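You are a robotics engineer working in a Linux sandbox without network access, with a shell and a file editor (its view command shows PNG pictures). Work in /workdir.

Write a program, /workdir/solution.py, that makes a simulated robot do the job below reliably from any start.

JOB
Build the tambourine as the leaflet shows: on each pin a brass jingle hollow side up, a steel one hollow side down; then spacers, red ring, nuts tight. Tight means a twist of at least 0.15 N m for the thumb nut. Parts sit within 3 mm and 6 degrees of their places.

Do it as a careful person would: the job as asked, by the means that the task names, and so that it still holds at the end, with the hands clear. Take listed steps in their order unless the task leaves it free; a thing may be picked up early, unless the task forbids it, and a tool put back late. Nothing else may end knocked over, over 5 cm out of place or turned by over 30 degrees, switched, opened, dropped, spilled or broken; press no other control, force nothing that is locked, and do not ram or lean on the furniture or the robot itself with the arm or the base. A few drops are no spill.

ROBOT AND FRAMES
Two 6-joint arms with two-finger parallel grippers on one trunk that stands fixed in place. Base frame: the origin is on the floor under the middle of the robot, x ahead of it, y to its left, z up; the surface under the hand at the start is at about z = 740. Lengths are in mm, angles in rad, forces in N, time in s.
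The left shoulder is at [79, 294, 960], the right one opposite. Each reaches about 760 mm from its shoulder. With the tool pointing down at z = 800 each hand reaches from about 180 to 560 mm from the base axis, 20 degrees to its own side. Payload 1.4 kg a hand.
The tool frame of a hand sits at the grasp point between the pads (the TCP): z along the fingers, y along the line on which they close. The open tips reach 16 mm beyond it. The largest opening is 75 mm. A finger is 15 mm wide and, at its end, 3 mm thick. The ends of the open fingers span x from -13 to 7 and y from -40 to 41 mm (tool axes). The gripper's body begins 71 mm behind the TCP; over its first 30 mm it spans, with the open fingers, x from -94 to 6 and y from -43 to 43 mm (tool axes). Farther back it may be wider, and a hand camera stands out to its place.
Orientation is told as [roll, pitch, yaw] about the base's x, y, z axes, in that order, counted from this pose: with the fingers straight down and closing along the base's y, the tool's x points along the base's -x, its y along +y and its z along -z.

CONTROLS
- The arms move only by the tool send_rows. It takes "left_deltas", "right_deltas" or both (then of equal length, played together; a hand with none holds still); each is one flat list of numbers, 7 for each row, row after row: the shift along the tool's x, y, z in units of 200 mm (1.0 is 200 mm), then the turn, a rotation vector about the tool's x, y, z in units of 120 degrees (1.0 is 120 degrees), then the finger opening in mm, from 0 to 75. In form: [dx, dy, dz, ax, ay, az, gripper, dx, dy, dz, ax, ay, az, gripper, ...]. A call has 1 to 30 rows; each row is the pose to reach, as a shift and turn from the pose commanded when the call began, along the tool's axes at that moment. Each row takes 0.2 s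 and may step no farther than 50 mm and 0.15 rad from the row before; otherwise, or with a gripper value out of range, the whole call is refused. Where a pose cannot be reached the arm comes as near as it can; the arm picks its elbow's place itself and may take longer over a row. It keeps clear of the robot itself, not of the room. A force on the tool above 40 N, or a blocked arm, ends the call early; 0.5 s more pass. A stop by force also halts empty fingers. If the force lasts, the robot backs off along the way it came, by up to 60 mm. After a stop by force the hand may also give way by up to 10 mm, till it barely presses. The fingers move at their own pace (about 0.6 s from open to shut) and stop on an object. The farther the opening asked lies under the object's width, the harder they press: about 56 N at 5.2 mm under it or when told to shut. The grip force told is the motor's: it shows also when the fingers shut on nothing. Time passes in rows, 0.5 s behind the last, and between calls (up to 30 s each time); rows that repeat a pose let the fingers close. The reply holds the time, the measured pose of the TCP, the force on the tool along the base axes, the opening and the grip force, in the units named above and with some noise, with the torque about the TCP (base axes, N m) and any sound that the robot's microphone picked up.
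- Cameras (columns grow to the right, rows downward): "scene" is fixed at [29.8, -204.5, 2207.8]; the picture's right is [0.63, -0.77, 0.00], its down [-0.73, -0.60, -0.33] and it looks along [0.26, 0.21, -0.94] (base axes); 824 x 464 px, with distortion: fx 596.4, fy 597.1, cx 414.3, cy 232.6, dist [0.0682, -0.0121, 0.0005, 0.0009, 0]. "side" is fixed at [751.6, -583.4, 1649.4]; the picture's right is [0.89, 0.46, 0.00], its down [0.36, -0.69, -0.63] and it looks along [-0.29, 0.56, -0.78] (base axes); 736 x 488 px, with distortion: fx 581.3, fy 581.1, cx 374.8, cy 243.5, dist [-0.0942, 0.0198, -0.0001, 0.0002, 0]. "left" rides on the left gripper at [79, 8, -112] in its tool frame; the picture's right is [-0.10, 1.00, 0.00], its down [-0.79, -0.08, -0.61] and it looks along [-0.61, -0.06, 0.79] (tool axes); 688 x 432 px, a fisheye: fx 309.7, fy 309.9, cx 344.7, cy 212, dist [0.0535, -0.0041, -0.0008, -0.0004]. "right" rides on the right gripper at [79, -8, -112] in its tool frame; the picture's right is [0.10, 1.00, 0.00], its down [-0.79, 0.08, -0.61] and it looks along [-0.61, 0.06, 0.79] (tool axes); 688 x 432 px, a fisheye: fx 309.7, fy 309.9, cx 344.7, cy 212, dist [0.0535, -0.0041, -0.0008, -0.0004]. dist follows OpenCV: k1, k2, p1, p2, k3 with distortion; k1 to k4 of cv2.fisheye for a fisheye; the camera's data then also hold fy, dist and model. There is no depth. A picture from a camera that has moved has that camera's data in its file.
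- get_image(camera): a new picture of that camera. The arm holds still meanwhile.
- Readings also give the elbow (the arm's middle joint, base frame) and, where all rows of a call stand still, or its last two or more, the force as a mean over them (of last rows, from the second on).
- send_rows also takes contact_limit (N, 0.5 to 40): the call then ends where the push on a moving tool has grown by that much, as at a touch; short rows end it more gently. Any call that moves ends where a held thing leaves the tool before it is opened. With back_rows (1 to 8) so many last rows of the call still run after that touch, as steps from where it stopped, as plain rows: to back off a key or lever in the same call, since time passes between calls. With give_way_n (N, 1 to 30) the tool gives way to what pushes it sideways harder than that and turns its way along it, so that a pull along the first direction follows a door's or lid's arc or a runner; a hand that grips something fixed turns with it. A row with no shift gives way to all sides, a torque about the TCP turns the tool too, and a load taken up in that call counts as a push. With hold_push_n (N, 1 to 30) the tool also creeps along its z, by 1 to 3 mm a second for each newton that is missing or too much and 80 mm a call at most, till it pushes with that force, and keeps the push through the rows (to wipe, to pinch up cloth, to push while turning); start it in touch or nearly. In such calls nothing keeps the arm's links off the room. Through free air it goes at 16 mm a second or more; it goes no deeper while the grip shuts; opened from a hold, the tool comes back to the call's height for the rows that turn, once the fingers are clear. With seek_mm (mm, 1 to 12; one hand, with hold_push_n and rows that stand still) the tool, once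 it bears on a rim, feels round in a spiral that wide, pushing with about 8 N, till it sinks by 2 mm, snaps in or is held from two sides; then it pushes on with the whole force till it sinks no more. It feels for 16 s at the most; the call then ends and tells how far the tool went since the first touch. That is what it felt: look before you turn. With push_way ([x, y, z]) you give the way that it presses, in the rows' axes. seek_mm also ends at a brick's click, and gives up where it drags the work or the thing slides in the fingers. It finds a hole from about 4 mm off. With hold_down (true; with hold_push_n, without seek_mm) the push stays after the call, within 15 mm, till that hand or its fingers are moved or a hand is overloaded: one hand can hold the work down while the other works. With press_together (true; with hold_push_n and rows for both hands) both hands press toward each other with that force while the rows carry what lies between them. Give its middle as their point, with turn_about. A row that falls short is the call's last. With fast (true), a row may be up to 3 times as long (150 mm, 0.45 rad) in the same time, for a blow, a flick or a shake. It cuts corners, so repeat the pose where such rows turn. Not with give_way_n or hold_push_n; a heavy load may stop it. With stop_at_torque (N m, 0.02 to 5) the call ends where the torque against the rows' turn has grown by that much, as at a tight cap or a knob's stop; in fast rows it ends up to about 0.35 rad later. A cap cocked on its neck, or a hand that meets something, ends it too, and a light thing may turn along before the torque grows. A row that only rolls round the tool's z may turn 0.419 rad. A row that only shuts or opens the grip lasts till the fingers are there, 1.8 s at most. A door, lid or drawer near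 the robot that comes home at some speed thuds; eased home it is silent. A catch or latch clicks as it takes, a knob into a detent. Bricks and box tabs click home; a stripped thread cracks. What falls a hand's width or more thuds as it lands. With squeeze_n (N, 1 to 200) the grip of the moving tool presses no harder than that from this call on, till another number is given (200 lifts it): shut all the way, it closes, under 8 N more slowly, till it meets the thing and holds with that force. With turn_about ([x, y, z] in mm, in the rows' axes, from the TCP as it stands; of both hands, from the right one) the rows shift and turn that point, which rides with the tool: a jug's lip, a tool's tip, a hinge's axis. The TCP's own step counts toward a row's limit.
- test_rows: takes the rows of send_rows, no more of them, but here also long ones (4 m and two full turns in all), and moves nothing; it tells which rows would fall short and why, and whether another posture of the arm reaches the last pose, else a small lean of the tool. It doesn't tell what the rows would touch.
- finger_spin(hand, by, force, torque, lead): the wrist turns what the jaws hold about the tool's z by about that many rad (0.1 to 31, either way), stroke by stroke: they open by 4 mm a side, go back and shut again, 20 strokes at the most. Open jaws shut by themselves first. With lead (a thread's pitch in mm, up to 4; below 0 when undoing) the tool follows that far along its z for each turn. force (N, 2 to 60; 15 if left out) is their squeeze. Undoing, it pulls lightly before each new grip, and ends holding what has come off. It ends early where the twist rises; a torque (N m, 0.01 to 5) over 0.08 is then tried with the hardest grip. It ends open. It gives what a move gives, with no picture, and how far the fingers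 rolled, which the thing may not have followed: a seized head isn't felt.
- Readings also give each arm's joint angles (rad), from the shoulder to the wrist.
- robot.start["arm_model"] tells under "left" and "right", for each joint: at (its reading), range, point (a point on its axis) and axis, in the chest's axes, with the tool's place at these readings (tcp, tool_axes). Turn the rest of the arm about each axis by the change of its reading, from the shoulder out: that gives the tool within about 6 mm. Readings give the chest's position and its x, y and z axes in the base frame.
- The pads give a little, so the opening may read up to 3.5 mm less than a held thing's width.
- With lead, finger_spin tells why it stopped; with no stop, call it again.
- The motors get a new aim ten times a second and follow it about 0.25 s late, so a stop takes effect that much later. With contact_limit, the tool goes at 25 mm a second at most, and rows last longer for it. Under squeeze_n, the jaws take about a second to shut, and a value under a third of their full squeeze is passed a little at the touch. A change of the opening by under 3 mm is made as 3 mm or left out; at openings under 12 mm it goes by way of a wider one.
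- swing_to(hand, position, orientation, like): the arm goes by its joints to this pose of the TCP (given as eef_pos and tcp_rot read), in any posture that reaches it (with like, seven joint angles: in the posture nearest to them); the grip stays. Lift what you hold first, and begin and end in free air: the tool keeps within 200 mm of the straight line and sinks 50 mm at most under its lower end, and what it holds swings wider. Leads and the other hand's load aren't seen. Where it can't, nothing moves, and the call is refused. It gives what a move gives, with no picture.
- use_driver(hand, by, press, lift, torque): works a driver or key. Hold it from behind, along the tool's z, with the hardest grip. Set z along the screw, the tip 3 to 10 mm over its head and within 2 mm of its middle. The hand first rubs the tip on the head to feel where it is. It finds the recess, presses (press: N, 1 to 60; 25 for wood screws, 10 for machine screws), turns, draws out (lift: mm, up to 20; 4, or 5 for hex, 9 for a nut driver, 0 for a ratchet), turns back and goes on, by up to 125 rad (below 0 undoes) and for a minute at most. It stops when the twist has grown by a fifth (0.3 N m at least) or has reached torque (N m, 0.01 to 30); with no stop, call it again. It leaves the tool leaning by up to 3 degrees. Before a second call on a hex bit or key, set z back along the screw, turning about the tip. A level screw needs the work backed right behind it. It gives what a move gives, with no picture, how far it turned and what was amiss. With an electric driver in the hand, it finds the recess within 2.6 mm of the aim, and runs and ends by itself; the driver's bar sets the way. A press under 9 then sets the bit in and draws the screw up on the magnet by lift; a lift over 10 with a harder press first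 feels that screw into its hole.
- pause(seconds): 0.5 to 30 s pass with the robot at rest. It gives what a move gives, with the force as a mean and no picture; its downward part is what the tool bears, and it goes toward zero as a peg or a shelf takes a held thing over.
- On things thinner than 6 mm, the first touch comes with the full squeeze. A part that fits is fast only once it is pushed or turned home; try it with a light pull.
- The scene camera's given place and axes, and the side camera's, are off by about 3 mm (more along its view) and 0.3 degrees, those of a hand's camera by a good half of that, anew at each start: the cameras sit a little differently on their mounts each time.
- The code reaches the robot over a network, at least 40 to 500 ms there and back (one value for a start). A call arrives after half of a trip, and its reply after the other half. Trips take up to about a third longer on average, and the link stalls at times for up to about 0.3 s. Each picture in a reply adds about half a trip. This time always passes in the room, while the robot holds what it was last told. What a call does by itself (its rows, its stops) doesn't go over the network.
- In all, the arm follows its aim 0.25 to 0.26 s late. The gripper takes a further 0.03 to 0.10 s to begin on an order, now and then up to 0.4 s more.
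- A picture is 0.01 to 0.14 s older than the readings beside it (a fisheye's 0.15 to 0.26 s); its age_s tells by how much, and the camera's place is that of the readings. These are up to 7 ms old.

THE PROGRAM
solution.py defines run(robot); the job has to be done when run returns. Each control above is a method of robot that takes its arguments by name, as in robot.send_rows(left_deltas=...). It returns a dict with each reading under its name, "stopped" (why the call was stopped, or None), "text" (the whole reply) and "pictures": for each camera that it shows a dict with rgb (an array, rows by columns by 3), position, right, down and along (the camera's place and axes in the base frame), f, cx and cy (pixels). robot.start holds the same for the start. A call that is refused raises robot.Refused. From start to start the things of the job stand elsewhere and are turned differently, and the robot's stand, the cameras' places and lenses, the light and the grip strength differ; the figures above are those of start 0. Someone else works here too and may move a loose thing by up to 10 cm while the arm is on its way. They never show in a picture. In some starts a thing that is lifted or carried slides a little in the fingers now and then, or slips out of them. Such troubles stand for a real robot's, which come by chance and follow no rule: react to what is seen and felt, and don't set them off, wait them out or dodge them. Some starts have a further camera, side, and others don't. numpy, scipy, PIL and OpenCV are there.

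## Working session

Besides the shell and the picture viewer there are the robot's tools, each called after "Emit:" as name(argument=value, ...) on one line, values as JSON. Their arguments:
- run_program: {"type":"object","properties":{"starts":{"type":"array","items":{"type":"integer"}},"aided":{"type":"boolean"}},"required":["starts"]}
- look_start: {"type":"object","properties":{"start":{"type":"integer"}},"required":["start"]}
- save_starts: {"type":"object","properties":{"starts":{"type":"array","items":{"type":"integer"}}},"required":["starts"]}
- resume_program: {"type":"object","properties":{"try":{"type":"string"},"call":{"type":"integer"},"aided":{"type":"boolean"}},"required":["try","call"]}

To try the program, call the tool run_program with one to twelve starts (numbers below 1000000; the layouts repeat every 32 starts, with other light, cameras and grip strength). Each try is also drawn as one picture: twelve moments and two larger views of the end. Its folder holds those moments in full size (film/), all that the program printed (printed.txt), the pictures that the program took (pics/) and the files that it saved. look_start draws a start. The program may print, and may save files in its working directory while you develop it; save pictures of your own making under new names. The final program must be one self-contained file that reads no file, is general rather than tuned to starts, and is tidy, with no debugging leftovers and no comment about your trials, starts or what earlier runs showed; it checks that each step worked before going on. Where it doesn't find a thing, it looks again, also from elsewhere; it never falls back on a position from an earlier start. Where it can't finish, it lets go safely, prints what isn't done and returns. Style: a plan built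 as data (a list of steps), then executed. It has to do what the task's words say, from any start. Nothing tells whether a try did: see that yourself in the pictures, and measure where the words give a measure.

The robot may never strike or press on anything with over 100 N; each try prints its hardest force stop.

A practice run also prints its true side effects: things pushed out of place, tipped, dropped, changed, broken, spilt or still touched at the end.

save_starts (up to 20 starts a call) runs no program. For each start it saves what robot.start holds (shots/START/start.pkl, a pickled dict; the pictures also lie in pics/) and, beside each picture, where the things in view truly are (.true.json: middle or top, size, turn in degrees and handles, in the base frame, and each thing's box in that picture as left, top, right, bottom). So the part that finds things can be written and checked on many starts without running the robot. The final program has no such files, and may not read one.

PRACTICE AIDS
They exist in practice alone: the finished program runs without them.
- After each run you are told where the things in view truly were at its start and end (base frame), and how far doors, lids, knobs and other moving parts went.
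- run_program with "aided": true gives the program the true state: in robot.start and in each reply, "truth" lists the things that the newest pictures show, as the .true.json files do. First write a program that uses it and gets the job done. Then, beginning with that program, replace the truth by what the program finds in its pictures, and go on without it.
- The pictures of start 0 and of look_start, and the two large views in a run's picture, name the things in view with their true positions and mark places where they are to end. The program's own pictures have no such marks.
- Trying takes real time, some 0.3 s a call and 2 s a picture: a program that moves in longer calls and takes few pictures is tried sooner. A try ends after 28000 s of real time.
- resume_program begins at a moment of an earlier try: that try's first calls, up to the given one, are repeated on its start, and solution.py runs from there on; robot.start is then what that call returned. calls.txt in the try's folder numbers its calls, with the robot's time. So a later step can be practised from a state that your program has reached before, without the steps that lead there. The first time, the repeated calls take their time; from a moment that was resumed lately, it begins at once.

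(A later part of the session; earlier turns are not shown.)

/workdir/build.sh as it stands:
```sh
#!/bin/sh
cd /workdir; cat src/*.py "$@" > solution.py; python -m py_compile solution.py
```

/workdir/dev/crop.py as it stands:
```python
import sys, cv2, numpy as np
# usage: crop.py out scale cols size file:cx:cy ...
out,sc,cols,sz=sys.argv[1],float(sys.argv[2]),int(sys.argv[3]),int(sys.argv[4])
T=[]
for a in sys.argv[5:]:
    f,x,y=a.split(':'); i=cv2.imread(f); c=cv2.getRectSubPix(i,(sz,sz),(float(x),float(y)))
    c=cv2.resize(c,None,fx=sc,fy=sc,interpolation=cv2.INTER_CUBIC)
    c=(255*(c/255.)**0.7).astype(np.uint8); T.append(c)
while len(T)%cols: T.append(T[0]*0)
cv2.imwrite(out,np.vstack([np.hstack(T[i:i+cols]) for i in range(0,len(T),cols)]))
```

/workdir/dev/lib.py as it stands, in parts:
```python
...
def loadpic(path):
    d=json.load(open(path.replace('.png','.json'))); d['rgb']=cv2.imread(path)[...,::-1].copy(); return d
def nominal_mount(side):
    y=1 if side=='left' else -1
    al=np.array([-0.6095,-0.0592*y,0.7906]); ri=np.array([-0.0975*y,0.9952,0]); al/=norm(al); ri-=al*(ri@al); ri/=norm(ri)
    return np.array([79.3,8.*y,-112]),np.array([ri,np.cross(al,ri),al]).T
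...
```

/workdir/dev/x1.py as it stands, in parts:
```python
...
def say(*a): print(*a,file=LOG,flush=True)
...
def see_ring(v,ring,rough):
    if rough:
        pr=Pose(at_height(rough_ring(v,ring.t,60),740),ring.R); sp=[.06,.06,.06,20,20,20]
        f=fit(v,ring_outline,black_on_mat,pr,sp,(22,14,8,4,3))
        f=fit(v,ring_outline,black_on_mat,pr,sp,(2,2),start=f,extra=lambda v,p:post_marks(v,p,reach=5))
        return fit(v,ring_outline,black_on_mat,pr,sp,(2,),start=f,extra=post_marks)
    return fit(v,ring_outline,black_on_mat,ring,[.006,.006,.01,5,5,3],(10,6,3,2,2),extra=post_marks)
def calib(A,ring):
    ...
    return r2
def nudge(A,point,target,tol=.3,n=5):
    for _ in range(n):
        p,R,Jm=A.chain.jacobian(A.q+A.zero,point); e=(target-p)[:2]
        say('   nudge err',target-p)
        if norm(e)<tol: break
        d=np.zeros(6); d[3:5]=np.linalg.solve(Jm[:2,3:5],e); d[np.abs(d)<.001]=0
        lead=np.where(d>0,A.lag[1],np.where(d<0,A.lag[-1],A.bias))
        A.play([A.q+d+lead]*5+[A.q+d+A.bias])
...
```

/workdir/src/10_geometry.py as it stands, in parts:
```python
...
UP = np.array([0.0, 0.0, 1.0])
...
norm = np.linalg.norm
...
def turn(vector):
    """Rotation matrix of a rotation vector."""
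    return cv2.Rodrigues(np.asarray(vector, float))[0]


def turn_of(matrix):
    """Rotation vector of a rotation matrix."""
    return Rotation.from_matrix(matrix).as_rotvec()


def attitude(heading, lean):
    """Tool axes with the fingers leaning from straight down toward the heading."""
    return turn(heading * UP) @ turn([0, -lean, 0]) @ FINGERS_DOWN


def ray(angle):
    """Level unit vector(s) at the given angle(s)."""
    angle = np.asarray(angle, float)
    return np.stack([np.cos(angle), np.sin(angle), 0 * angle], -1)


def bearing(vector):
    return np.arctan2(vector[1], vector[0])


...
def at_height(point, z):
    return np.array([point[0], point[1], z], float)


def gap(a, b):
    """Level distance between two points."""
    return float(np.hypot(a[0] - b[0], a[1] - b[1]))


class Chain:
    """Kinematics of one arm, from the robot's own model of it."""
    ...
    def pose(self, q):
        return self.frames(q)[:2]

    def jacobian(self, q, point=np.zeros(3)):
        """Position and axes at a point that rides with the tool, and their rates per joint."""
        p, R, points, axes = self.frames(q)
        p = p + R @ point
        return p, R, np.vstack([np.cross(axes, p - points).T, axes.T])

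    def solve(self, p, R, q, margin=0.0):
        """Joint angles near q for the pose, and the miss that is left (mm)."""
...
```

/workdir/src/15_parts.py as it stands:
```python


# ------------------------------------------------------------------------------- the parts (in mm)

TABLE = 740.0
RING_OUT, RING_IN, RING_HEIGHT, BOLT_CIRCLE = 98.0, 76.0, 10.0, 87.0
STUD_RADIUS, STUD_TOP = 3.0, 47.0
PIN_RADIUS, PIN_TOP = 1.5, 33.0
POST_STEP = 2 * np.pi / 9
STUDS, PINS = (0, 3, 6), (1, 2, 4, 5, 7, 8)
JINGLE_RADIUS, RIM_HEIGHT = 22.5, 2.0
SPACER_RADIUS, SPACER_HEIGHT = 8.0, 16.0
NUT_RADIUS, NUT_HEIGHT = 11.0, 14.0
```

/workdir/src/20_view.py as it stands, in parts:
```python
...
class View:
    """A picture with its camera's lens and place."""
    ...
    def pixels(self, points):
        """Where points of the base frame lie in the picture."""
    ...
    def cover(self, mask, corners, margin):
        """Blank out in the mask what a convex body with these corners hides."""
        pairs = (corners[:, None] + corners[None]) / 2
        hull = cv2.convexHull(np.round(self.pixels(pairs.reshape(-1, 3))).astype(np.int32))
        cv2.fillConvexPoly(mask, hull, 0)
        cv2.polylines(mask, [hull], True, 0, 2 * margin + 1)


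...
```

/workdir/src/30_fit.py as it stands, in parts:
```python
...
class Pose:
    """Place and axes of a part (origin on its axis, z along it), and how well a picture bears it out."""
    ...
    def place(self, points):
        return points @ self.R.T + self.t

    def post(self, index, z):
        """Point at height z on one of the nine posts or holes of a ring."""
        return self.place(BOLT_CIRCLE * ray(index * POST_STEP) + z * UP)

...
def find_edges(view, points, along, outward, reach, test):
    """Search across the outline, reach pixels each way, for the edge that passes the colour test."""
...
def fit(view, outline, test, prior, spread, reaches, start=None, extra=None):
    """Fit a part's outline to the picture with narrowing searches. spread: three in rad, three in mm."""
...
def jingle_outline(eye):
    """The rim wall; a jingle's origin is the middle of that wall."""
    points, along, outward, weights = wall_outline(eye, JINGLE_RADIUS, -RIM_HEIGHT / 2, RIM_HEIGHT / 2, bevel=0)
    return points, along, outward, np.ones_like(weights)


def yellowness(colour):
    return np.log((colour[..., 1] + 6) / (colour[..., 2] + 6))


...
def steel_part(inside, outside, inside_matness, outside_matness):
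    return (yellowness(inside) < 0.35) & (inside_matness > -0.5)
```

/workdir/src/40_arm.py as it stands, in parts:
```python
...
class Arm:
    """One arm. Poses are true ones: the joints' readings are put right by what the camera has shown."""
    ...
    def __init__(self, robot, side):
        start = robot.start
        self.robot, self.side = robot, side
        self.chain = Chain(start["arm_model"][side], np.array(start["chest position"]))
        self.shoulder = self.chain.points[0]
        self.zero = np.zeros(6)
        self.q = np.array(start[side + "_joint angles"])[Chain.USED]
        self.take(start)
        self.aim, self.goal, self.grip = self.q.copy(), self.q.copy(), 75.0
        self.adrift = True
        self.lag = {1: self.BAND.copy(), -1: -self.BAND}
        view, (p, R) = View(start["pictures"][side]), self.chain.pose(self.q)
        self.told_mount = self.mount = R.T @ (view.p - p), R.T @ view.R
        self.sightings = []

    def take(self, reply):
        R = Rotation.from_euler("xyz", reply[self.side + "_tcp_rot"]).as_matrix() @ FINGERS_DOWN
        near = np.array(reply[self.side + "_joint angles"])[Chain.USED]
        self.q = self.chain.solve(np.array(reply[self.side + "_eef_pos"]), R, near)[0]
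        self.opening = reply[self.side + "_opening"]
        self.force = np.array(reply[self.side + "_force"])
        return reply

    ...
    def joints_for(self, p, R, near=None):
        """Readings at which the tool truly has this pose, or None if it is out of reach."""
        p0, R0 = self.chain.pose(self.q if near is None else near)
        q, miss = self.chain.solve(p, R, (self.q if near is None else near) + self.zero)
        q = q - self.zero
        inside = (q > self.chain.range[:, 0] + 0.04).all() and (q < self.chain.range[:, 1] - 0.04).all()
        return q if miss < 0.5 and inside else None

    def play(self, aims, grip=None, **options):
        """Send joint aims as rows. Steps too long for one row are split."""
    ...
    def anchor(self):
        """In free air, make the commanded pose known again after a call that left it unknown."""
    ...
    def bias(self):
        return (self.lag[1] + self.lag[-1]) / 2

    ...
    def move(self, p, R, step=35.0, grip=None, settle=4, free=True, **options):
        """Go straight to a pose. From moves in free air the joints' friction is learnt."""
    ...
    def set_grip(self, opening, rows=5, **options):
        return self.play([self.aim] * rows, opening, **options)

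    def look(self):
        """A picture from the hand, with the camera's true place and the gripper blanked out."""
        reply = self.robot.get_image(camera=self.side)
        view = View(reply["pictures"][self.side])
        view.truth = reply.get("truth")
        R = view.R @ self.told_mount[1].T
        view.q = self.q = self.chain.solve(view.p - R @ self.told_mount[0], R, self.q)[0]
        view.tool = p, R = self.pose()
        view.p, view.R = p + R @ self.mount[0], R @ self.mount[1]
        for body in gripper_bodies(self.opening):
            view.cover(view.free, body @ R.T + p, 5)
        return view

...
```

View /workdir/dev/m1.png

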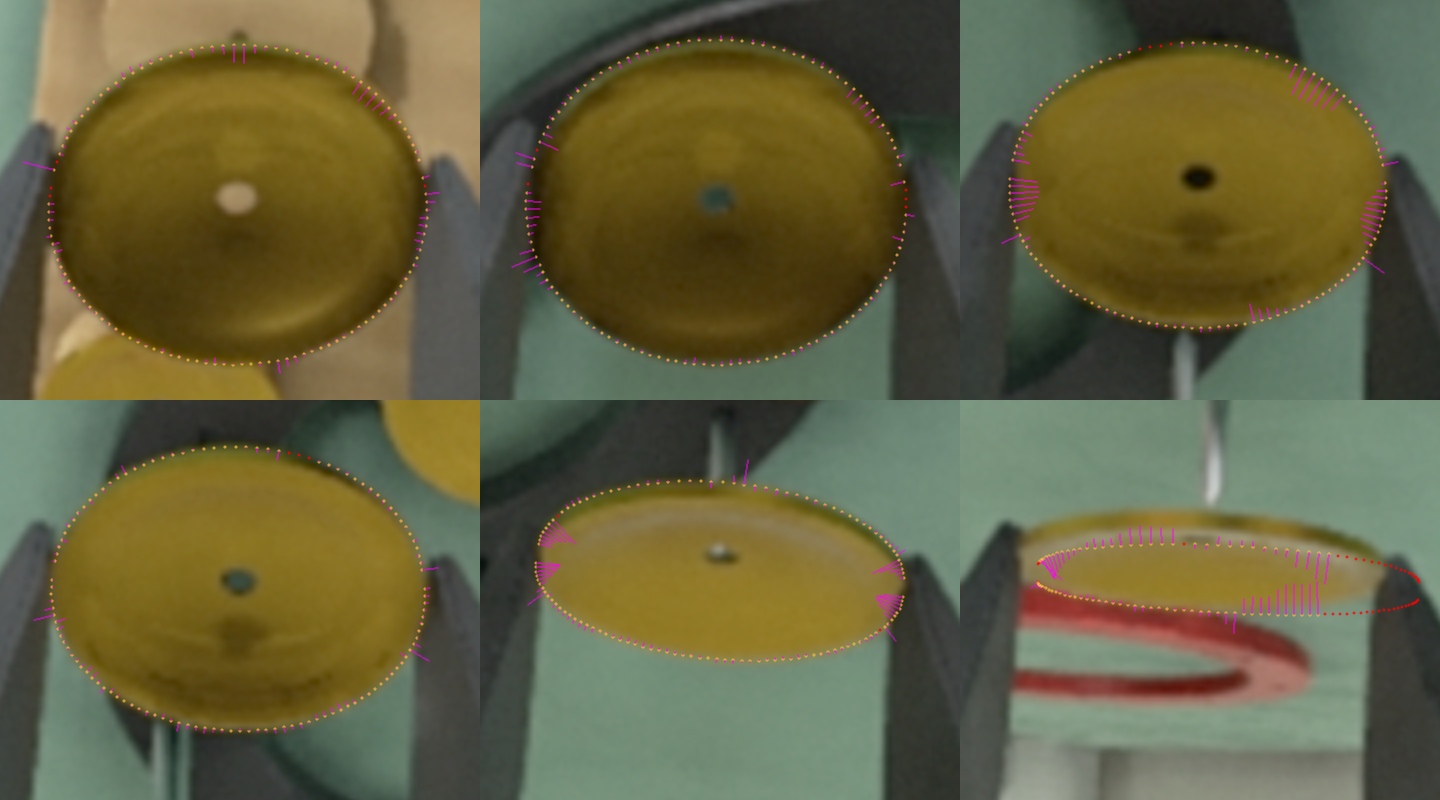

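```bash
cd /workdir; cat > dev/t10.py <<'EOF'
import sys; sys.path.insert(0,'dev')
import lib; from lib import *
for h in (0.3,0.8,1.3,1.8):
  lib.RIM_HEIGHT=h; print('h',h)
  for f in ('048','073','102','132','139','159','195'):
    v=View(loadpic(f'runs/010_start0/pics/{f}_right.png')); mp,mR=nominal_mount('right'); R=v.R@mR.T; p=v.p-R@mp
    pr=Pose(p+R@[0,0,12]); ft=fit(v,jingle_outline,(lambda a,b,c,d:(yellowness(a)>.3)&(c<.6)&(yellowness(a)>yellowness(b)+.05)) if f>'150' else brass_part,pr,[.08,.08,.01,4,4,4],(8,5,3,2,2))
    pts,al,ou,w=jingle_outline((v.p-ft.t)@ft.R); px,n,found,seen=find_edges(v,ft.place(pts),al@ft.R.T,ou@ft.R.T,2,brass_part); m=((px-v.pixels(ft.place(pts)))*n).sum(1)[found]
    print('  ',f,round(ft.share,2),R.T@(ft.t-p),turn_of(ft.R)*57.3,round(np.abs(m).clip(0,.7).mean(),3))
mx=[]
for s in range(32):
    T=[]
    for f in glob.glob(f'shots/{s}/pics/*.true.json'):
        j=json.load(open(f)); j=j if isinstance(j,list) else j.get('things',j)
        for t in j:
            if 'jingle' in t['name'] and not any(gap(t['centre'],c)<5 for c in T): T.append(t['centre'])
    d=sorted(min(gap(c,(60,-300)),9999) for c in T); mx.append([int(x) for x in d[-6:]][::-1])
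print(sorted(mx))
EOF
python dev/t10.py
```

```text
h 0.3
   048 0.9 [-0.8  -0.73  9.82] [-0.41 -0.01  0.  ] 0.256
   073 0.75 [-0.96 -0.33 12.63] [-0.85 -0.61  0.  ] 0.367
   102 0.9 [-1.07 -0.45 12.99] [ 1.65 -0.55 -0.  ] 0.169
   132 0.81 [ 0.18 -0.41 15.7 ] [-2.68  2.43 -0.  ] 0.357
   139 0.82 [-0.37 -0.26 16.63] [-2.54  2.08 -0.  ] 0.385
   159 0.73 [-3.3  -0.21 20.89] [-4.08  1.4  -0.  ] 0.346
   195 0.7 [ 0.18  0.47 16.25] [-6.44 -1.02 -0.  ] 0.399
h 0.8
   048 0.91 [-0.97 -0.71 10.11] [-0.79  0.22  0.  ] 0.255
   073 0.75 [-1.24 -0.2  13.2 ] [-1.22 -0.89  0.  ] 0.368
   102 0.91 [-1.24 -0.43 13.29] [ 1.26 -0.18 -0.  ] 0.167
   132 0.79 [ 0.03 -0.43 15.95] [-3.28  2.66 -0.  ] 0.325
   139 0.79 [-0.1  -0.39 16.18] [-3.31  2.39 -0.  ] 0.337
   159 0.71 [-3.29 -0.21 21.07] [-4.4   1.75 -0.  ] 0.359
   195 0.68 [-0.32  0.42 17.15] [-6.87 -0.57 -0.  ] 0.418
h 1.3
   048 0.91 [-1.11 -0.69 10.37] [-1.23  0.45  0.  ] 0.243
   073 0.79 [-1.53 -0.07 13.84] [-1.45 -1.3   0.  ] 0.362
   102 0.92 [-1.42 -0.42 13.6 ] [ 0.84  0.16 -0.  ] 0.171
   132 0.8 [-0.27 -0.42 16.46] [-3.8   2.89 -0.  ] 0.296
   139 0.78 [-0.27 -0.43 16.45] [-3.91  2.62 -0.  ] 0.306
   159 0.82 [ 2.68 -0.56 14.67] [-1.93 -0.76 -0.  ] 0.22
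   195 0.57 [-0.77 -1.36 17.49] [-5.69  1.5  -0.  ] 0.424
h 1.8
   048 0.92 [-1.34 -0.65 10.76] [-1.59  0.6   0.  ] 0.235
   073 0.76 [-0.99 -0.41 13.69] [-0.43 -0.51 -0.  ] 0.343
   102 0.92 [-1.62 -0.4  13.94] [ 0.46  0.52 -0.  ] 0.176
   132 0.82 [-0.76 -0.36 17.29] [-4.23  3.11 -0.  ] 0.285
   139 0.82 [-0.76 -0.37 17.29] [-4.34  2.82 -0.  ] 0.29
   159 0.82 [ 1.93 -0.45 15.94] [-2.26 -0.46  0.  ] 0.235
   195 0.83 [ 2.31 -1.13 15.53] [-3.94 -1.7  -0.  ] 0.172
[[517, 487, 469, 448, 414, 392], [524, 514, 513, 448, 436, 435], [529, 515, 512, 454, 438, 434], [545, 509, 483, 480, 439, 419], [549, 528, 517, 477, 452, 439], [550, 523, 507, 480, 450, 431], [551, 532, 526, 477, 455, 448], [567, 532, 505, 503, 461, 442], [569, 537, 517, 501, 464, 440], [574, 553, 542, 502, 478, 464], [575, 571, 568, 498, 494, 490], [585, 537, 529, 496, 479, 474], [586, 563, 551, 513, 488, 473], [587, 554, 531, 521, 483, 456], [589, 571, 566, 514, 494, 488], [590, 561, 542, 520, 487, 465], [591, 551, 527, 520, 482, 469], [593, 572, 562, 520, 497, 484], [593, 591, 587, 516, 514, 509], [594, 590, 587, 517, 513, 509], [596, 591, 588, 518, 513, 511], [597, 565, 543, 529, 493, 467], [597, 582, 577, 522, 505, 499], [602, 592, 590, 527, 514, 512], [606, 587, 579, 532, 511, 501], [610, 591, 581, 538, 515, 503], [618, 593, 579, 546, 518, 502], [632, 614, 607, 556, 537, 528], [635, 615, 606, 561, 539, 528], [636, 603, 579, 569, 531, 504], [640, 620, 611, 567, 544, 533], [644, 637, 636, 568, 559, 558]]
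```

```bash
cd /workdir; sed -i 's/RIM_HEIGHT = 22.5, 2.0/RIM_HEIGHT = 22.5, 1.8/' src/15_parts.py
python - <<'EOF'
s=open('/workdir/dev/x1.py').read()
open('/workdir/dev/xc.py','w').write(s[:s.index('def nudge')])
EOF
cat > dev/x2.py <<'EOF'
def nudge(A,point,target,tol=.3,n=5):
    for k in range(n):
        p,R,Jm=A.chain.jacobian(A.q+A.zero,point); e=(target-p)[:2]
        if norm(e)<tol: break
        d=np.zeros(6); d[3:5]=np.linalg.solve(Jm[:2,3:5],e); d[np.abs(d)<.0008]=0
        lead=np.where(d>0,A.lag[1],np.where(d<0,A.lag[-1],A.bias)); q0=A.q
        A.play([A.q+d+lead]*5+[A.q+d+A.bias]); say('      nudge',d[3:5]*1000,(A.q-q0)*1000)
def cyl(c,r,z0,z1): return np.vstack([at_height(c,z)+r*ray(np.arange(10)*np.pi/5) for z in (z0,z1)])
def see_held(v,held,test,first):
    p,R=v.tool; pr=Pose(p+R@held.t,R@held.R)
    f=fit(v,jingle_outline,test,pr,[.05,.05,.01,2,2,2],(6,4,3,2,2) if first else (4,2,2))
    return f,Pose(R.T@(f.t-p),R.T@f.R)
def run(robot):
    T=robot.start['truth']; L=Arm(robot,'left'); A=Arm(robot,'right')
    L.anchor(); A.anchor(); L.move(np.array([250,450,950.]),attitude(0,0))
    T=robot.get_image(camera='scene')['truth']+T
    t=[x for x in T if x['name']=='pin ring'][0]; ring=Pose(at_height(t['centre'],740),turn(UP*np.radians(t['yaw']+90)))
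    ring=calib(A,ring); G=np.array([0,0,10.]); placed=[]
    pins=sorted(PINS,key=lambda i:gap(ring.post(i,0),A.shoulder))
    for kind,zr,dh,test in (('brass',762.1,-4.1,brass_part),('steel',758.9,2.6,steel_part)):
      js=sorted({tuple(x['centre']) for x in T if x['name']==kind+' jingle'},key=lambda c:gap(c,A.shoulder))
      for n,(j,pin) in enumerate(zip(js,pins)):
        j=at_height(j,zr); lean=next(l for l in np.arange(0,.9,.05) if max(gap(j,A.shoulder),gap(ring.post(pin,0),A.shoulder))<465+250*l)
        R=attitude(bearing(j-A.shoulder),lean); say('==',kind,n,j,'lean',round(lean,2))
        A.move(at_height(A.pose()[0],830),A.pose()[1],settle=0); A.anchor()
        A.move(at_height(j,830)-R@G,R,grip=62,settle=0); A.move(j+22*UP-R@G,R); v=A.look()
        f=fit(v,jingle_outline,test if kind=='brass' else (lambda a,b,c,d:steel_part(a,b,c,d)&(yellowness(b)>yellowness(a)+.12)),Pose(j),[.015,.015,.01,5,5,3],(14,8,5,3,2,2)); say('board fit',round(f.share,2),f.t-j,turn_of(f.R)*57.3)
        A.move(f.t-R@G,R,step=8); say('at grasp',A.pose()[0]+A.pose()[1]@G-f.t)
        nudge(A,G,f.t,1,2); p,Rr=A.pose(); held=Pose(Rr.T@(f.t-p)*[1,0,1],Rr.T)
        r=A.set_grip(0,squeeze_n=40); say('closed',A.opening,r['right_grip_force'],held.t)
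        A.move(A.pose()[0]+14*UP,A.pose()[1],step=7,settle=0,free=False); A.move(at_height(A.pose()[0],830),A.pose()[1],settle=0)
        tip=ring.post(pin,PIN_TOP); R=attitude(bearing(tip-A.shoulder),lean); H=held.t+held.R@[0,0,dh]
        A.move(at_height(tip,825)-R@H,R,settle=0); A.move(tip+12*UP-R@H,R,step=20)
        first=True
        for att,off in enumerate((0,1.3,-1.3,2.6,-2.6)):
            for it in range(6):
                v=A.look(); hf,held=see_held(v,held,test,first); first=False; H=held.t+held.R@[0,0,dh]
                v.cover(v.free,cyl(hf.t,23,hf.t[2]-3,hf.t[2]+3),2)
                for c in placed: v.cover(v.free,cyl(c,23.5,750,760),3)
                f=see_ring(v,ring,False); tip=f.post(pin,PIN_TOP); hole=hf.place(dh*UP)
                C=np.linalg.inv(f.weight+np.diag(np.array([.006,.006,.01,5,5,3])**-2.)); a=tip-f.t; Jt=np.hstack([np.cross(np.eye(3),a).T,np.eye(3)])
                out=ray(bearing(tip-A.shoulder)); B=np.array([out,np.cross(UP,out),UP]); _,_,Jm=A.chain.jacobian(A.q+A.zero,H); slant=Jm[:3,1]/-Jm[2,1]
                g=hole[2]-tip[2]; want=tip+off*out-slant*g
                say('   hover',B@(want-hole),'gap',round(g,1),'ring',round(f.share,2),f.count,f.t-ring.t,'sd',np.sqrt(np.diag(B@Jt@C@Jt.T@B.T)),'held',round(hf.share,2),held.t)
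                if not 1.5<g<8: p,Rr=A.pose(); A.move(p+tip+off*out-slant*4.5-hole,Rr,step=6)
                elif norm(want-hole)<.45: break
                else:
                    d=np.linalg.solve(np.c_[Jm[:3,3:5],slant],want-hole); nudge(A,H,hole+Jm[:3,3:5]@d[:2])
            q0=A.q.copy(); d=np.zeros(6); d[1]=(g+6)/-Jm[2,1]; lead=A.bias.copy(); lead[1]=A.lag[1][1]
            A.play([q0+lead+d*k/5 for k in range(1,6)]+[q0+lead+d]*3); p,Rr=A.pose(); say('  descent',B@(p+Rr@H-tip),(A.q-q0)*1000,A.force)
            v=A.look(); h2,_=see_held(v,held,test,False); say('   seen',B@(h2.place(dh*UP)-tip),turn_of(h2.R)*57.3)
            if (p+Rr@H-tip)[2]<-2.5: break
            A.move(p+7*UP,Rr,step=7,free=False)
        say('RESULT',kind,n,'lean',round(lean,2),'attempt',att)
        A.play([A.q+A.bias]*5,56); placed.append(tip); A.move(A.pose()[0]+25*UP,A.pose()[1],step=10); A.look()
EOF
./build.sh dev/xc.py dev/x2.py
```

```text
(no output)
```

Emit:
run_program(starts=[0], aided=true)

```text
start 0: the program crashed; ended at 791 s after 557 calls; force stops 0; side effects: tb board is still touched; picture: runs/011_start0/film.png
truly, at the start (base frame, mm): pin ring middle [399.0, 110.0, 763.0], turned -120.0 degrees; top ring middle [689.0, 389.0, 745.0], turned -73.0 degrees; brass jingle middle [337.0, -103.0, 761.0], turned -88.0 degrees; steel jingle middle [493.0, -99.0, 761.0], turned -88.0 degrees; brass jingle middle [339.0, -181.0, 761.0], turned -88.0 degrees; steel jingle middle [495.0, -177.0, 761.0], turned -88.0 degrees; brass jingle middle [341.0, -259.0, 761.0], turned -88.0 degrees; steel jingle middle [497.0, -255.0, 761.0], turned -88.0 degrees; brass jingle middle [415.0, -101.0, 761.0], turned -88.0 degrees; steel jingle middle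 [571.0, -97.0, 761.0], turned -88.0 degrees; brass jingle middle [417.0, -179.0, 761.0], turned -88.0 degrees; steel jingle middle [573.0, -175.0, 761.0], turned -88.0 degrees; brass jingle middle [419.0, -257.0, 761.0], turned -88.0 degrees; steel jingle middle [575.0, -253.0, 761.0], turned -88.0 degrees; spacer middle [245.0, 353.0, 748.0], turned -161.0 degrees; spacer middle [564.0, 167.0, 748.0], turned -102.0 degrees
truly, at the end (base frame, mm): pin ring middle [384.0, 281.0, 763.0], turned -126.0 degrees; top ring middle [689.0, 389.0, 745.0], turned -73.0 degrees; brass jingle middle [299.0, 305.0, 755.0], turned -51.0 degrees; steel jingle middle [379.0, 156.0, 763.0], turned -96.0 degrees; brass jingle middle [406.0, 196.0, 755.0], turned -88.0 degrees; steel jingle middle [371.0, 79.0, 770.0], turned -96.0 degrees; brass jingle middle [347.0, 202.0, 755.0], turned -56.0 degrees; steel jingle middle [363.0, 1.0, 776.0], turned -96.0 degrees; brass jingle middle [405.0, 283.0, 743.0], turned -65.0 degrees; steel jingle middle [456.0, 148.0, 763.0], turned -96.0 degrees; brass jingle middle [397.0, 229.0, 743.0], turned 14.0 degrees; steel jingle middle [448.0, 71.0, 770.0], turned -96.0 degrees; brass jingle middle [271.0, 319.0, 743.0], turned 108.0 degrees; steel jingle middle [440.0, -7.0, 776.0], turned -96.0 degrees; spacer middle [245.0, 353.0, 748.0], turned -161.0 degrees; spacer middle [564.0, 167.0, 748.0], turned -102.0 degrees
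Traceback (most recent call last):
  File "solution.py", line 597, in run
    C=np.linalg.inv(f.weight+np.diag(np.array([.006,.006,.01,5,5,3])**-2.)); a=tip-f.t; Jt=np.hstack([np.cross(np.eye(3),a).T,np.eye(3)])
                    ~~~~~~~~^~~~~~~~~~~~~~~~~~~~~~~~~~~~~~~~~~~~~~~~~~~~~~
TypeError: unsupported operand type(s) for +: 'NoneType' and 'float'
```

```bash
cd /workdir; L=$(ls -d runs/* | tail -1)/log.txt; grep RESULT $L; grep -v '^cal' $L | cut -c1-190 | head -70
```

```text
RESULT brass 0 lean 0.0 attempt 1
RESULT brass 1 lean 0.15 attempt 1
RESULT brass 2 lean 0.15 attempt 0
RESULT brass 3 lean 0.4 attempt 4
RESULT brass 4 lean 0.6 attempt 4
RESULT brass 5 lean 0.65 attempt 4
zero [ 12.48   4.74  10.16 -39.86  17.47  64.61] [-0.81  0.52 -1.74] rms [3.31 1.13 2.58 0.79 0.83 1.07] [1.53 2.06 0.  ] [ 6.2  25.33 13.48 10.48 12.31 11.97] [ -5.69 -19.6  -20.   -15.98 -
== brass 0 [ 341.  -259.   762.1] lean 0.0
board fit 0.93 [ 3.33  1.51 -1.81] [ 0.01  0.48 -0.  ]
at grasp [-0.88 -0.67 -2.96]
      nudge [-3.86 -3.03] [ 1.24  0.34 -1.4  -9.95 -0.67  1.23]
      nudge [8.21 0.  ] [ 0.29 -0.46  1.61  9.87  0.68 -1.69]
closed 44.8 36.1 [-1.    0.    7.04]
   hover [ 2.57 -2.1   0.  ] gap 9.6 ring 0.59 38 [-0.77 -1.7   0.52] sd [1.53 1.24 2.02] held 1.0 [-0.97 -0.68  7.22]
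   hover [ 0.42 -1.01  0.  ] gap 2.2 ring 0.65 40 [-0.22 -1.79  2.3 ] sd [1.3  1.13 1.81] held 0.91 [-0.73 -1.    7.06]
      nudge [-1.54  5.71] [ 1.03  0.72 -2.37 -9.3   7.12 -0.66]
      nudge [10.18  1.06] [ 0.32  4.09 -6.42 18.13  3.11  0.34]
      nudge [-2.96 -1.16] [ -0.58  -3.59   7.22 -14.44  -2.76  -0.6 ]
      nudge [5.14 0.  ] [ 0.2   1.56 -2.64  3.06  0.14  0.2 ]
      nudge [4.21 0.  ] [ 0.75 -0.65  1.05  0.59  0.06  0.75]
   hover [-0.54  0.09  0.  ] gap 3.2 ring 0.64 41 [-1.78 -0.97  0.87] sd [1.36 1.2  1.8 ] held 0.99 [-1.04 -0.51  7.24]
      nudge [2.01 0.  ] [-0.29  2.62 -4.71  3.75 -0.13 -1.42]
      nudge [ 2.2  -1.46] [ 0.43 -0.61  0.38  0.23 -0.01  0.43]
      nudge [1.95 0.  ] [ 0.47  2.79 -4.2   7.38  0.41  0.48]
      nudge [-2.25  0.  ] [ 0.22 -0.39  0.36 -1.96 -0.14  0.22]
   hover [0.39 0.12 0.  ] gap 3.1 ring 0.68 43 [-2.28 -0.51  0.93] sd [1.48 1.2  1.9 ] held 0.86 [-0.95 -0.76  7.29]
  descent [-0.34 -0.56 -1.73] [-0.67 10.71  0.5  -3.41  0.25 -1.99] [-0.9 -0.3  0.7]
   seen [-0.27  0.13 -1.71] [-1.15 -0.6  39.27]
   hover [ 4.09 -0.11  0.  ] gap 3.4 ring 0.66 39 [-1.93 -0.33  0.97] sd [1.36 1.18 1.8 ] held 0.93 [-0.99 -0.63  7.27]
      nudge [-15.13   0.  ] [ -1.1    4.4   -7.36 -18.3   -0.75  -0.25]
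      nudge [ 9.06 -1.39] [-0.87  0.67 -1.15 11.61 -1.21 -0.85]
      nudge [-1.61 -2.61] [-0.74  0.04  0.36 -2.24 -2.12 -0.74]
      nudge [ 0.   -2.55] [-0.44  0.44 -1.2   1.08 -5.02  1.55]
      nudge [0.   1.73] [ 0.95 -2.44  4.7  -4.37  1.88 -1.05]
   hover [ 0.03 -1.37  0.  ] gap 2.9 ring 0.67 42 [-1.48 -0.58  0.83] sd [1.44 1.19 1.87] held 1.0 [-1.02 -0.62  7.29]
      nudge [0.  7.7] [-1.05  2.84 -5.26  1.45  5.   -1.58]
      nudge [2.88 0.  ] [-0.65  0.77 -1.1   2.34  0.15 -0.65]
      nudge [ 1.34 -2.35] [-0.47 -0.67  1.7  -1.05 -0.03  1.53]
      nudge [ 0.   -3.16] [-0.39  1.07 -1.61  0.89 -4.98 -0.4 ]
      nudge [1.09 0.  ] [-0.08 -0.35 -0.15  2.49  0.14 -0.07]
   hover [ 0.33 -1.38  0.  ] gap 2.9 ring 0.61 38 [-1.12 -0.87  0.96] sd [1.35 1.19 1.75] held 0.99 [-0.99 -0.57  7.23]
      nudge [-1.19  7.76] [-0.83  1.68 -2.63 -2.55  7.96 -1.95]
      nudge [ 3.38 -2.79] [-0.32  1.41 -2.32  3.04 -1.85 -0.32]
      nudge [ 2.16 -1.85] [ 1.35 -0.03  0.04  1.96  0.11  1.36]
      nudge [0.   1.83] [-0.04 -0.87  0.85 -0.12  1.99 -0.04]
   hover [ 0.07 -0.36  0.  ] gap 3.4 ring 0.66 42 [-1.98 -0.76  0.59] sd [1.35 1.2  1.81] held 0.99 [-0.96 -0.53  7.17]
  descent [ 0.11  0.1  -3.91] [-0.46 20.1  -6.2   2.94 -0.19 -2.01] [-0.2 -1.7  0.8]
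   seen [ 0.1   0.75 -3.97] [-2.07 -0.42 39.31]
RESULT brass 0 lean 0.0 attempt 1
== brass 1 [ 339.  -181.   762.1] lean 0.15
board fit 0.92 [ 2.63  1.63 -1.66] [-0.25  0.31 -0.  ]
at grasp [3.83 0.68 2.41]
      nudge [14.9  -4.97] [-2.73  1.16 -2.42 17.68 -6.03 -0.86]
closed 43.2 32.9 [ 0.49  0.   12.54]
   hover [ 4.84 -1.88  0.  ] gap 12.6 ring 0.74 105 [-0.09 -0.19 -0.69] sd [0.34 0.32 0.33] held 0.96 [-0.71 -0.45 13.37]
   hover [-1.25 -1.51  0.  ] gap 8.6 ring 0.76 107 [ 0.1  -0.23 -0.8 ] sd [0.68 0.51 0.34] held 0.97 [-1.02 -0.41 14.  ]
   hover [-0.63 -1.35  0.  ] gap 0.7 ring 0.82 116 [ 0.38 -0.31 -0.5 ] sd [0.38 0.27 0.27] held 0.9 [-1.41 -0.48 14.44]
   hover [-0.45 -0.78  0.  ] gap 4.5 ring 0.77 110 [-0.67 -1.23 -1.48] sd [0.39 0.34 0.32] held 0.9 [-1.37 -0.43 14.46]
      nudge [1.71 4.23] [ 0.4   1.76  3.72  0.69  4.44 -0.66]
      nudge [-4.61  0.  ] [-0.52  2.33 -2.49  0.16 -0.06 -0.51]
      nudge [-3.48  0.  ] [ 0.42 -0.59  1.37 -3.78 -0.19  0.44]
   hover [-0.05  0.19  0.  ] gap 1.0 ring 0.75 106 [-0.58  0.06 -0.52] sd [0.31 0.29 0.3 ] held 0.95 [-1.76 -0.52 14.99]
   hover [1.39 0.01 0.  ] gap 1.8 ring 0.76 107 [-0.39  0.19 -0.6 ] sd [0.37 0.3  0.3 ] held 0.92 [-1.78 -0.48 15.07]
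      nudge [-5.26  0.  ] [-0.8   2.05 -0.1  -4.37 -0.74 -0.1 ]
      nudge [-2.23 -1.44] [ 0.27 -1.27  2.99 -6.7  -0.36  0.32]
      nudge [1.84 0.  ] [-0.57  1.99  1.27  1.73  0.32 -0.61]
      nudge [-2.81 -2.27] [-1.03 -3.41  5.86 -8.07 -4.71 -1.96]
  descent [ 0.61  0.2  -2.31] [ 0.72  3.62  0.76 -2.4   0.25  0.69] [-0.3 -1.4  1.8]
   seen [ 0.9   0.77 -2.79] [ 1.1  -2.02 19.68]
   hover [ 1.05 -0.34  0.  ] gap 0.9 ring 0.79 112 [-0.92  0.87 -0.56] sd [0.39 0.28 0.28] held 0.96 [-1.95 -0.51 15.34]
   hover [-1.13 -1.3   0.  ] gap 9.4 ring 0.76 107 [-1.36  0.3  -0.81] sd [0.4  0.39 0.34] held 0.93 [-1.49 -0.32 14.8 ]
   hover [-1.49 -0.4   0.  ] gap -0.3 ring 0.77 110 [-0.51  0.32 -0.39] sd [0.37 0.29 0.28] held 0.92 [-1.84 -0.46 15.16]
   hover [-0.96 -0.39  0.  ] gap 3.4 ring 0.8 114 [-0.52  0.34 -0.69] sd [0.33 0.31 0.31] held 0.92 [-1.68 -0.45 14.96]
      nudge [3.63 2.09] [-0.02  4.22 -8.11 15.17  3.76 -1.97]
      nudge [-5.03 -2.17] [-0.92  0.27 -1.06 -0.97 -3.03  1.08]
      nudge [-3.03 -1.38] [-0.03 -1.88  4.11 -8.18 -0.51  0.03]
```

```bash
cd /workdir; L=runs/011_start0/log.txt; grep -v '^cal\|nudge' $L | cut -c1-170 | awk '/== brass 3/,0' | grep -v 'hover' | head -60;  grep -v '^cal\|nudge' $L | cut -c1-170 | awk '/== brass 3/,0' | grep hover | head -12; grep ^cal $L | cut -c1-100
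```

```text
== brass 3 [ 419.  -257.   762.1] lean 0.4
board fit 0.94 [ 3.42  3.39 -3.03] [-0.36  0.18  0.  ]
at grasp [ 3.76 -0.7   0.88]
closed 45.2 33.3 [ 0.54 -0.   10.16]
  descent [ 0.41 -0.4  -0.19] [-0.57  5.22  0.15 -0.39  0.49  0.28] [-2.4 -3.1  2. ]
   seen [0.08 0.22 0.17] [-0.18  0.47 52.58]
  descent [ 1.35 -0.31  0.27] [-1.28  7.34 -3.41  3.49 -2.34 -2.27] [-2.  -1.9  2.6]
   seen [0.89 0.38 0.59] [-0.29  0.16 52.53]
  descent [-0.92 -0.75  0.35] [-1.18 11.98 -3.75  2.18 -1.28 -0.34] [-0.5 -0.8  0.4]
   seen [-1.19  0.02  0.85] [-0.7   0.56 52.83]
  descent [ 2.46 -0.67  0.04] [-1.03 14.64 -3.91  1.98 -0.41 -1.87] [-1.5 -2.4  3.1]
   seen [2.56 0.44 0.59] [-0.55  0.19 52.82]
  descent [ 0.14 -0.28 -0.15] [ 0.21  0.44  2.61 -2.11  1.14  0.17] [0.2 0.  3.8]
   seen [-0.02  0.66  0.4 ] [-0.67  0.27 53.02]
RESULT brass 3 lean 0.4 attempt 4
== brass 4 [ 417.  -179.   762.1] lean 0.6
board fit 0.88 [ 2.04  1.47 -3.15] [-0.23 -1.48  0.  ]
at grasp [-1.11  0.83 -1.42]
closed 43.2 36.5 [-0.8   0.    9.22]
  descent [-1.56 -0.41 -1.25] [-0.85  6.63  3.38  1.51 -2.89 -1.69] [0.2 0.  1.2]
   seen [-2.15 -0.13 -0.68] [ 0.68  1.33 27.2 ]
  descent [ 1.82 -0.33  0.96] [-1.8   6.43 -4.09  3.33 -3.2  -1.61] [-0.1 -0.4  0.6]
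   seen [1.36 0.23 1.51] [ 1.26  0.71 27.24]
  descent [-1.91 -0.8  -0.99] [-1.38 13.27 -2.41  2.14 -1.54 -1.38] [-1.2 -1.3  0.7]
   seen [-2.99 -0.37 -0.31] [ 0.57  1.23 27.18]
  descent [ 2.38  0.12 -0.66] [ 0.39  3.29  2.61 -1.91 -0.06 -0.71] [-1.5 -1.7  2.8]
   seen [ 2.21  0.49 -0.18] [ 1.7  -0.81 27.07]
  descent [-2.84 -0.18 -1.16] [-0.7   6.55 -4.93  3.42 -1.02 -0.83] [-1.3 -1.9  2.6]
   seen [-3.68  0.62 -0.65] [ 0.41  0.47 27.04]
RESULT brass 4 lean 0.6 attempt 4
== brass 5 [ 415.  -101.   762.1] lean 0.65
board fit 0.88 [ 1.18  0.46 -2.76] [ 0.22 -1.39  0.  ]
at grasp [-1.75 -0.05 -2.67]
closed 43.2 37.0 [-0.11  0.    8.52]
  descent [-0.75  0.29 -0.97] [-0.23 -0.72  4.2  -2.35 -2.07 -0.24] [ 0.1 -0.8  2.1]
   seen [-0.8   0.76 -0.54] [-0.63  2.83 21.42]
  descent [ 1.31 -0.1  -1.08] [-0.86  7.91 -3.08 -0.59 -2.12 -1.81] [-1.  -1.8  2. ]
   seen [ 0.81  0.7  -0.49] [-0.65  2.29 21.19]
  descent [-0.97  0.16 -1.07] [-0.09  9.96 -1.64 -0.21 -1.54 -0.45] [-2.7 -2.7  1.8]
   seen [-1.23  0.53 -0.51] [-1.35  2.91 21.1 ]
  descent [ 2.35  1.27 -0.14] [ 1.42  6.07  0.77  0.14  0.69 -0.  ] [-0.6 -0.4  0.6]
   seen [1.82 1.88 0.14] [-0.84  2.15 21.11]
  descent [-2.86 -0.36 -2.14] [ 0.8  10.16 -1.84  0.52  2.45 -0.57] [-2.8 -2.6  0.6]
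   seen [-3.09  0.61 -1.83] [-2.12  3.16 20.91]
RESULT brass 5 lean 0.65 attempt 4
== steel 0 [ 497.  -255.   758.9] lean 0.0
board fit 0.78 [ 5.98  3.06 -3.79] [-1.31  0.71 -0.  ]
at grasp [ 7.09 -0.79  4.59]
closed 2.4 34.2 [ 2.72  0.   17.36]
   hover [ 9.02 -0.34  0.  ] gap 11.4 ring 0.95 88 [0.51 2.5  1.4 ] sd [0.97 0.27 0.55] held 0.96 [ 0.85 -0.53 10.43]
   hover [-0.28 -0.48  0.  ] gap 9.6 ring 0.95 89 [0.11 2.69 1.43] sd [1.06 0.18 0.65] held 0.97 [ 0.94 -0.56 10.27]
   hover [ 0.87 -0.65  0.  ] gap 1.8 ring 0.95 83 [0.13 3.41 1.68] sd [0.94 0.26 0.58] held 0.99 [ 0.8  -0.48 10.5 ]
   hover [-0.67 -0.35  0.  ] gap 2.1 ring 0.97 84 [-0.72  3.29  1.5 ] sd [1.38 0.29 0.64] held 0.99 [ 0.87 -0.51 10.4 ]
   hover [-0.19 -0.64  0.  ] gap 1.4 ring 0.95 82 [-0.61  3.2   1.48] sd [1.47 0.32 0.65] held 0.99 [ 0.78 -0.47 10.57]
   hover [ 0.59 -0.56  0.  ] gap 2.9 ring 0.97 84 [-0.66  3.54  1.62] sd [0.97 0.26 0.58] held 0.96 [ 0.68 -0.47 10.71]
   hover [ 3.73 -0.97  0.  ] gap 7.5 ring 0.96 87 [-0.06  3.52  1.61] sd [1.22 0.32 0.59] held 0.96 [ 0.76 -0.51 10.59]
   hover [-0.49 -0.67  0.  ] gap 9.0 ring 0.97 92 [-0.17  3.07  1.75] sd [1.06 0.17 0.63] held 0.94 [ 0.84 -0.52 10.46]
   hover [ 0.79 -1.    0.  ] gap 1.5 ring 0.93 82 [0.37 3.81 1.67] sd [1.38 0.29 0.64] held 0.97 [ 0.68 -0.46 10.73]
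   hover [-0.46 -0.94  0.  ] gap 3.6 ring 0.94 85 [-0.21  3.42  1.55] sd [1.38 0.28 0.65] held 0.99 [ 0.69 -0.47 10.68]
   hover [-0.11 -0.08  0.  ] gap 3.4 ring 0.97 86 [-0.71  3.38  1.53] sd [1.31 0.25 0.64] held 0.96 [ 0.78 -0.49 10.58]
   hover [0.73 0.04 0.  ] gap 6.6 ring 0.98 88 [-0.34  3.62  1.33] sd [0.95 0.27 0.58] held 0.97 [ 0.79 -0.49 10.54]
cal 0 0.93 149 [ 2.65 -9.84  3.04] [-0.87  0.49 -0.99] goal err [  1.41 -10.69   4.24  -1.23   1.23 
cal 1 0.82 180 [-0.64  2.55 -2.05] [-0.85 -0.56  3.79] goal err [ 2.19  8.94  1.72  4.55 -2.5  -1.29
cal 2 0.88 177 [ 0.13  0.72 -2.2 ] [-0.38  0.01  1.9 ] goal err [ 1.87 -6.01  0.72 12.06  2.03  3.34
cal 3 0.91 150 [-0.5  2.4  1.2] [-0.5  -0.05  0.05] goal err [ 0.34 -7.4   8.75 -3.61 -0.32 -1.96] [
cal 4 0.9 142 [-0.86  2.08 -0.78] [-0.13  0.52  0.66] goal err [  0.12 -11.96  15.23  -6.49   1.58  
cal 5 0.91 127 [ 1.14  1.27 -1.61] [-0.16 -0.13  0.68] goal err [ 2.6  -2.55  8.97  1.45  0.75 -2.53
cal 6 0.8 154 [2.67 2.94 0.99] [0.5  0.13 0.58] goal err [  1.73 -16.91  29.84 -14.8    3.34   5.74]
cal 7 0.85 164 [1.18 3.03 0.47] [-0.29 -0.05  0.2 ] goal err [-1.59 -7.84  7.69 -6.45 -2.08  1.66] [
cal 8 0.7 90 [ 0.75  1.97 -0.05] [ 0.39 -0.06  0.48] goal err [  1.44 -13.26  12.84  -9.25  -1.17   
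```

View /workdir/runs/011_start0/film.png

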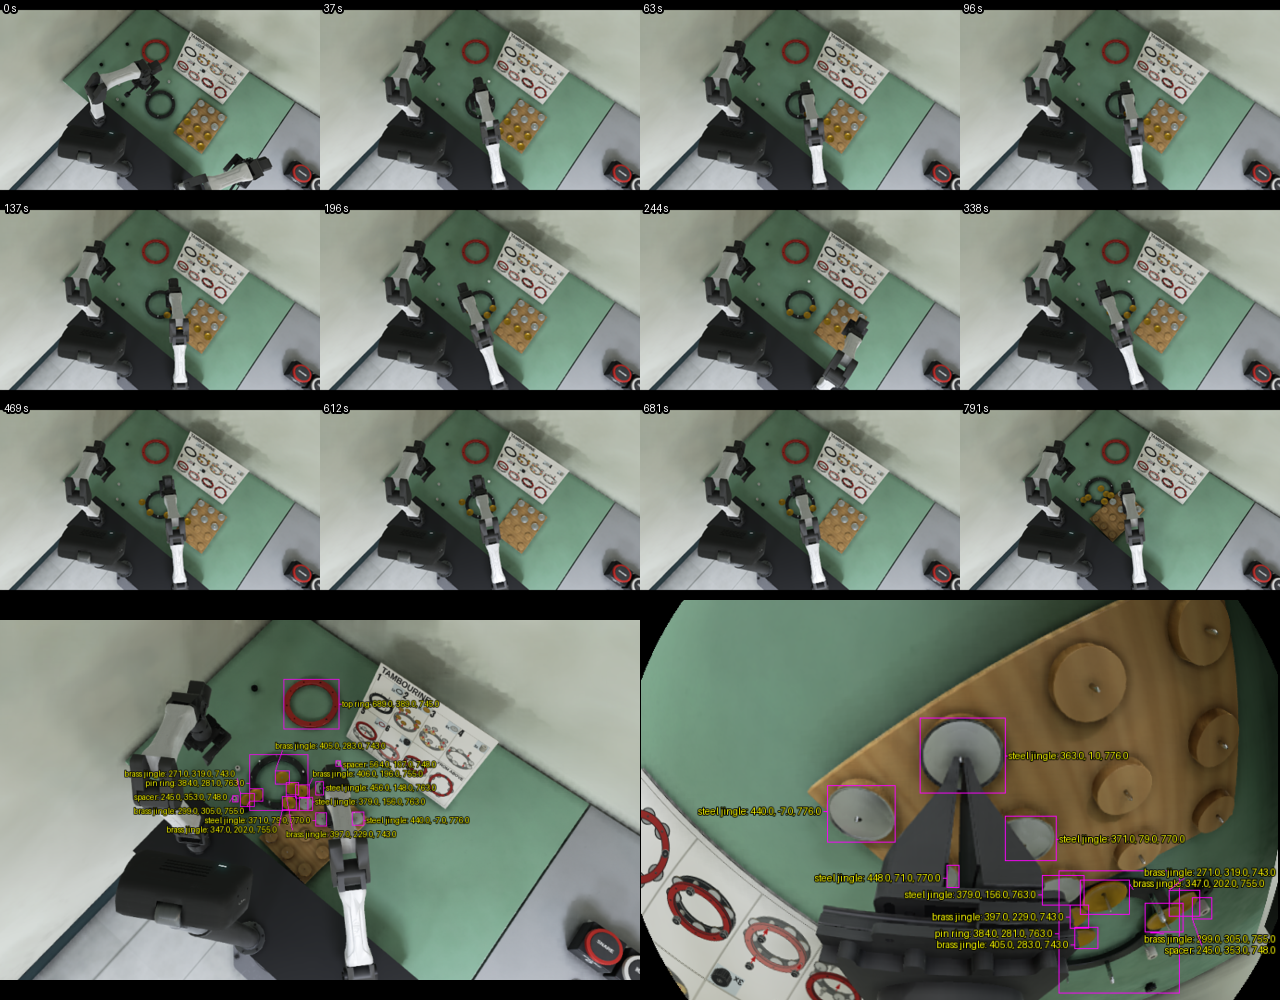

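```bash
cd /workdir
python - <<'EOF'
s=open('src/40_arm.py').read()
a=s.index('    def take(self'); b=s.index('        self.opening = reply')
s=s[:a]+'''    def take(self, reply):
        """Note a reply's readings. The tool's place is read more finely than the joints, and refines them."""
        q = np.array(reply[self.side + "_joint angles"])[Chain.USED]
        p, _, rates = self.chain.jacobian(q)
        rates = rates[:3]
        self.q = q + rates.T @ np.linalg.solve(rates @ rates.T + 1e3 * np.eye(3), reply[self.side + "_eef_pos"] - p)
'''+s[b:]
s=s.replace('''        R = view.R @ self.told_mount[1].T
        view.q = self.q = self.chain.solve(view.p - R @ self.told_mount[0], R, self.q)[0]
''','''        view.q = self.q
''').replace("        self.q = np.array(start[side + \"_joint angles\"])[Chain.USED]\n","").replace("        p0, R0 = self.chain.pose(self.q if near is None else near)\n","")
open('src/40_arm.py','w').write(s)
EOF
cat > dev/x3.py <<'EOF'
def run(robot):
    import time
    L=Arm(robot,'left'); A=Arm(robot,'right'); rng=np.random.default_rng(1)
    L.anchor(); A.anchor(); L.move(np.array([250,450,950.]),attitude(0,0)); out=[]
    for p,h,lean in (((400,-50,830),.6,0),((420,100,830),.85,.5),((330,-250,830),.2,.6)):
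        A.move(np.array(p,float),attitude(h,lean)); q0=A.goal; t0=time.time()
        for name,d,n in (('n1',(20,-45,40,-40,30,30),1),('n3',(20,-45,40,-40,30,30),3),('n8',(20,-45,40,-40,30,30),8),('m3',(20,-45,-40,40,30,30),3),('big4',(30,-90,80,-60,30,30),4),('dith',(20,40,-40,35,30,30),0)):
            E=[];Q=[]; d=np.array(d)/1000
            for k in range(8):
                pt=np.array(p)+rng.uniform(-2,2,3); q=A.joints_for(pt,attitude(h,lean),q0)
                if n: A.play([q+d+np.sign(d)*A.BAND]*3+[q+(d+np.sign(d)*A.BAND)*(1-i/n)-np.sign(d)*A.BAND*i/n for i in range(1,n+1)]+[q-np.sign(d)*A.BAND]*4+[q])
                else: A.play([q+d*(1-i/8)*(-1)**i for i in range(8) for _ in (0,1)]+[q]*2)
                E.append(A.pose()[0]-pt); Q.append((A.q-q)*1000)
            o=ray(bearing(p-A.shoulder)); B=np.array([o,np.cross(UP,o),UP]); E=np.array(E)@B.T; Q=np.array(Q)
            say(p,name,'mean',E.mean(0),'sd',E.std(0),'q',Q.mean(0).round(),Q.std(0).round(1))
        say('real',time.time()-t0)
EOF
./build.sh dev/xc.py dev/x3.py; grep -n get_image runs/011_start0/calls.txt | sed -n '38,42p;75,78p'; head -3 runs/011_start0/calls.txt | cut -c1-200; F=($(ls runs/011_start0/pics/*right.png)); echo ${#F[@]}; python dev/crop.py dev/m1.png 4 4 96 ${F[45]}:345:170 ${F[48]}:345:170 ${F[52]}:345:170 ${F[58]}:345:170 ${F[72]}:345:170 ${F[76]}:345:170 ${F[100]}:345:170 ${F[104]}:345:170
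```

```text
126:126 178.7 s get_image
134:134 191.4 s get_image
136:136 193.5 s get_image
142:142 202.7 s get_image
147:147 210.1 s get_image
278:278 396.0 s get_image
282:282 401.9 s get_image
286:286 407.7 s get_image
294:294 420.8 s get_image
1 0.8 s swing_to
2 1.6 s swing_to
3 4.8 s send_rows
145
```

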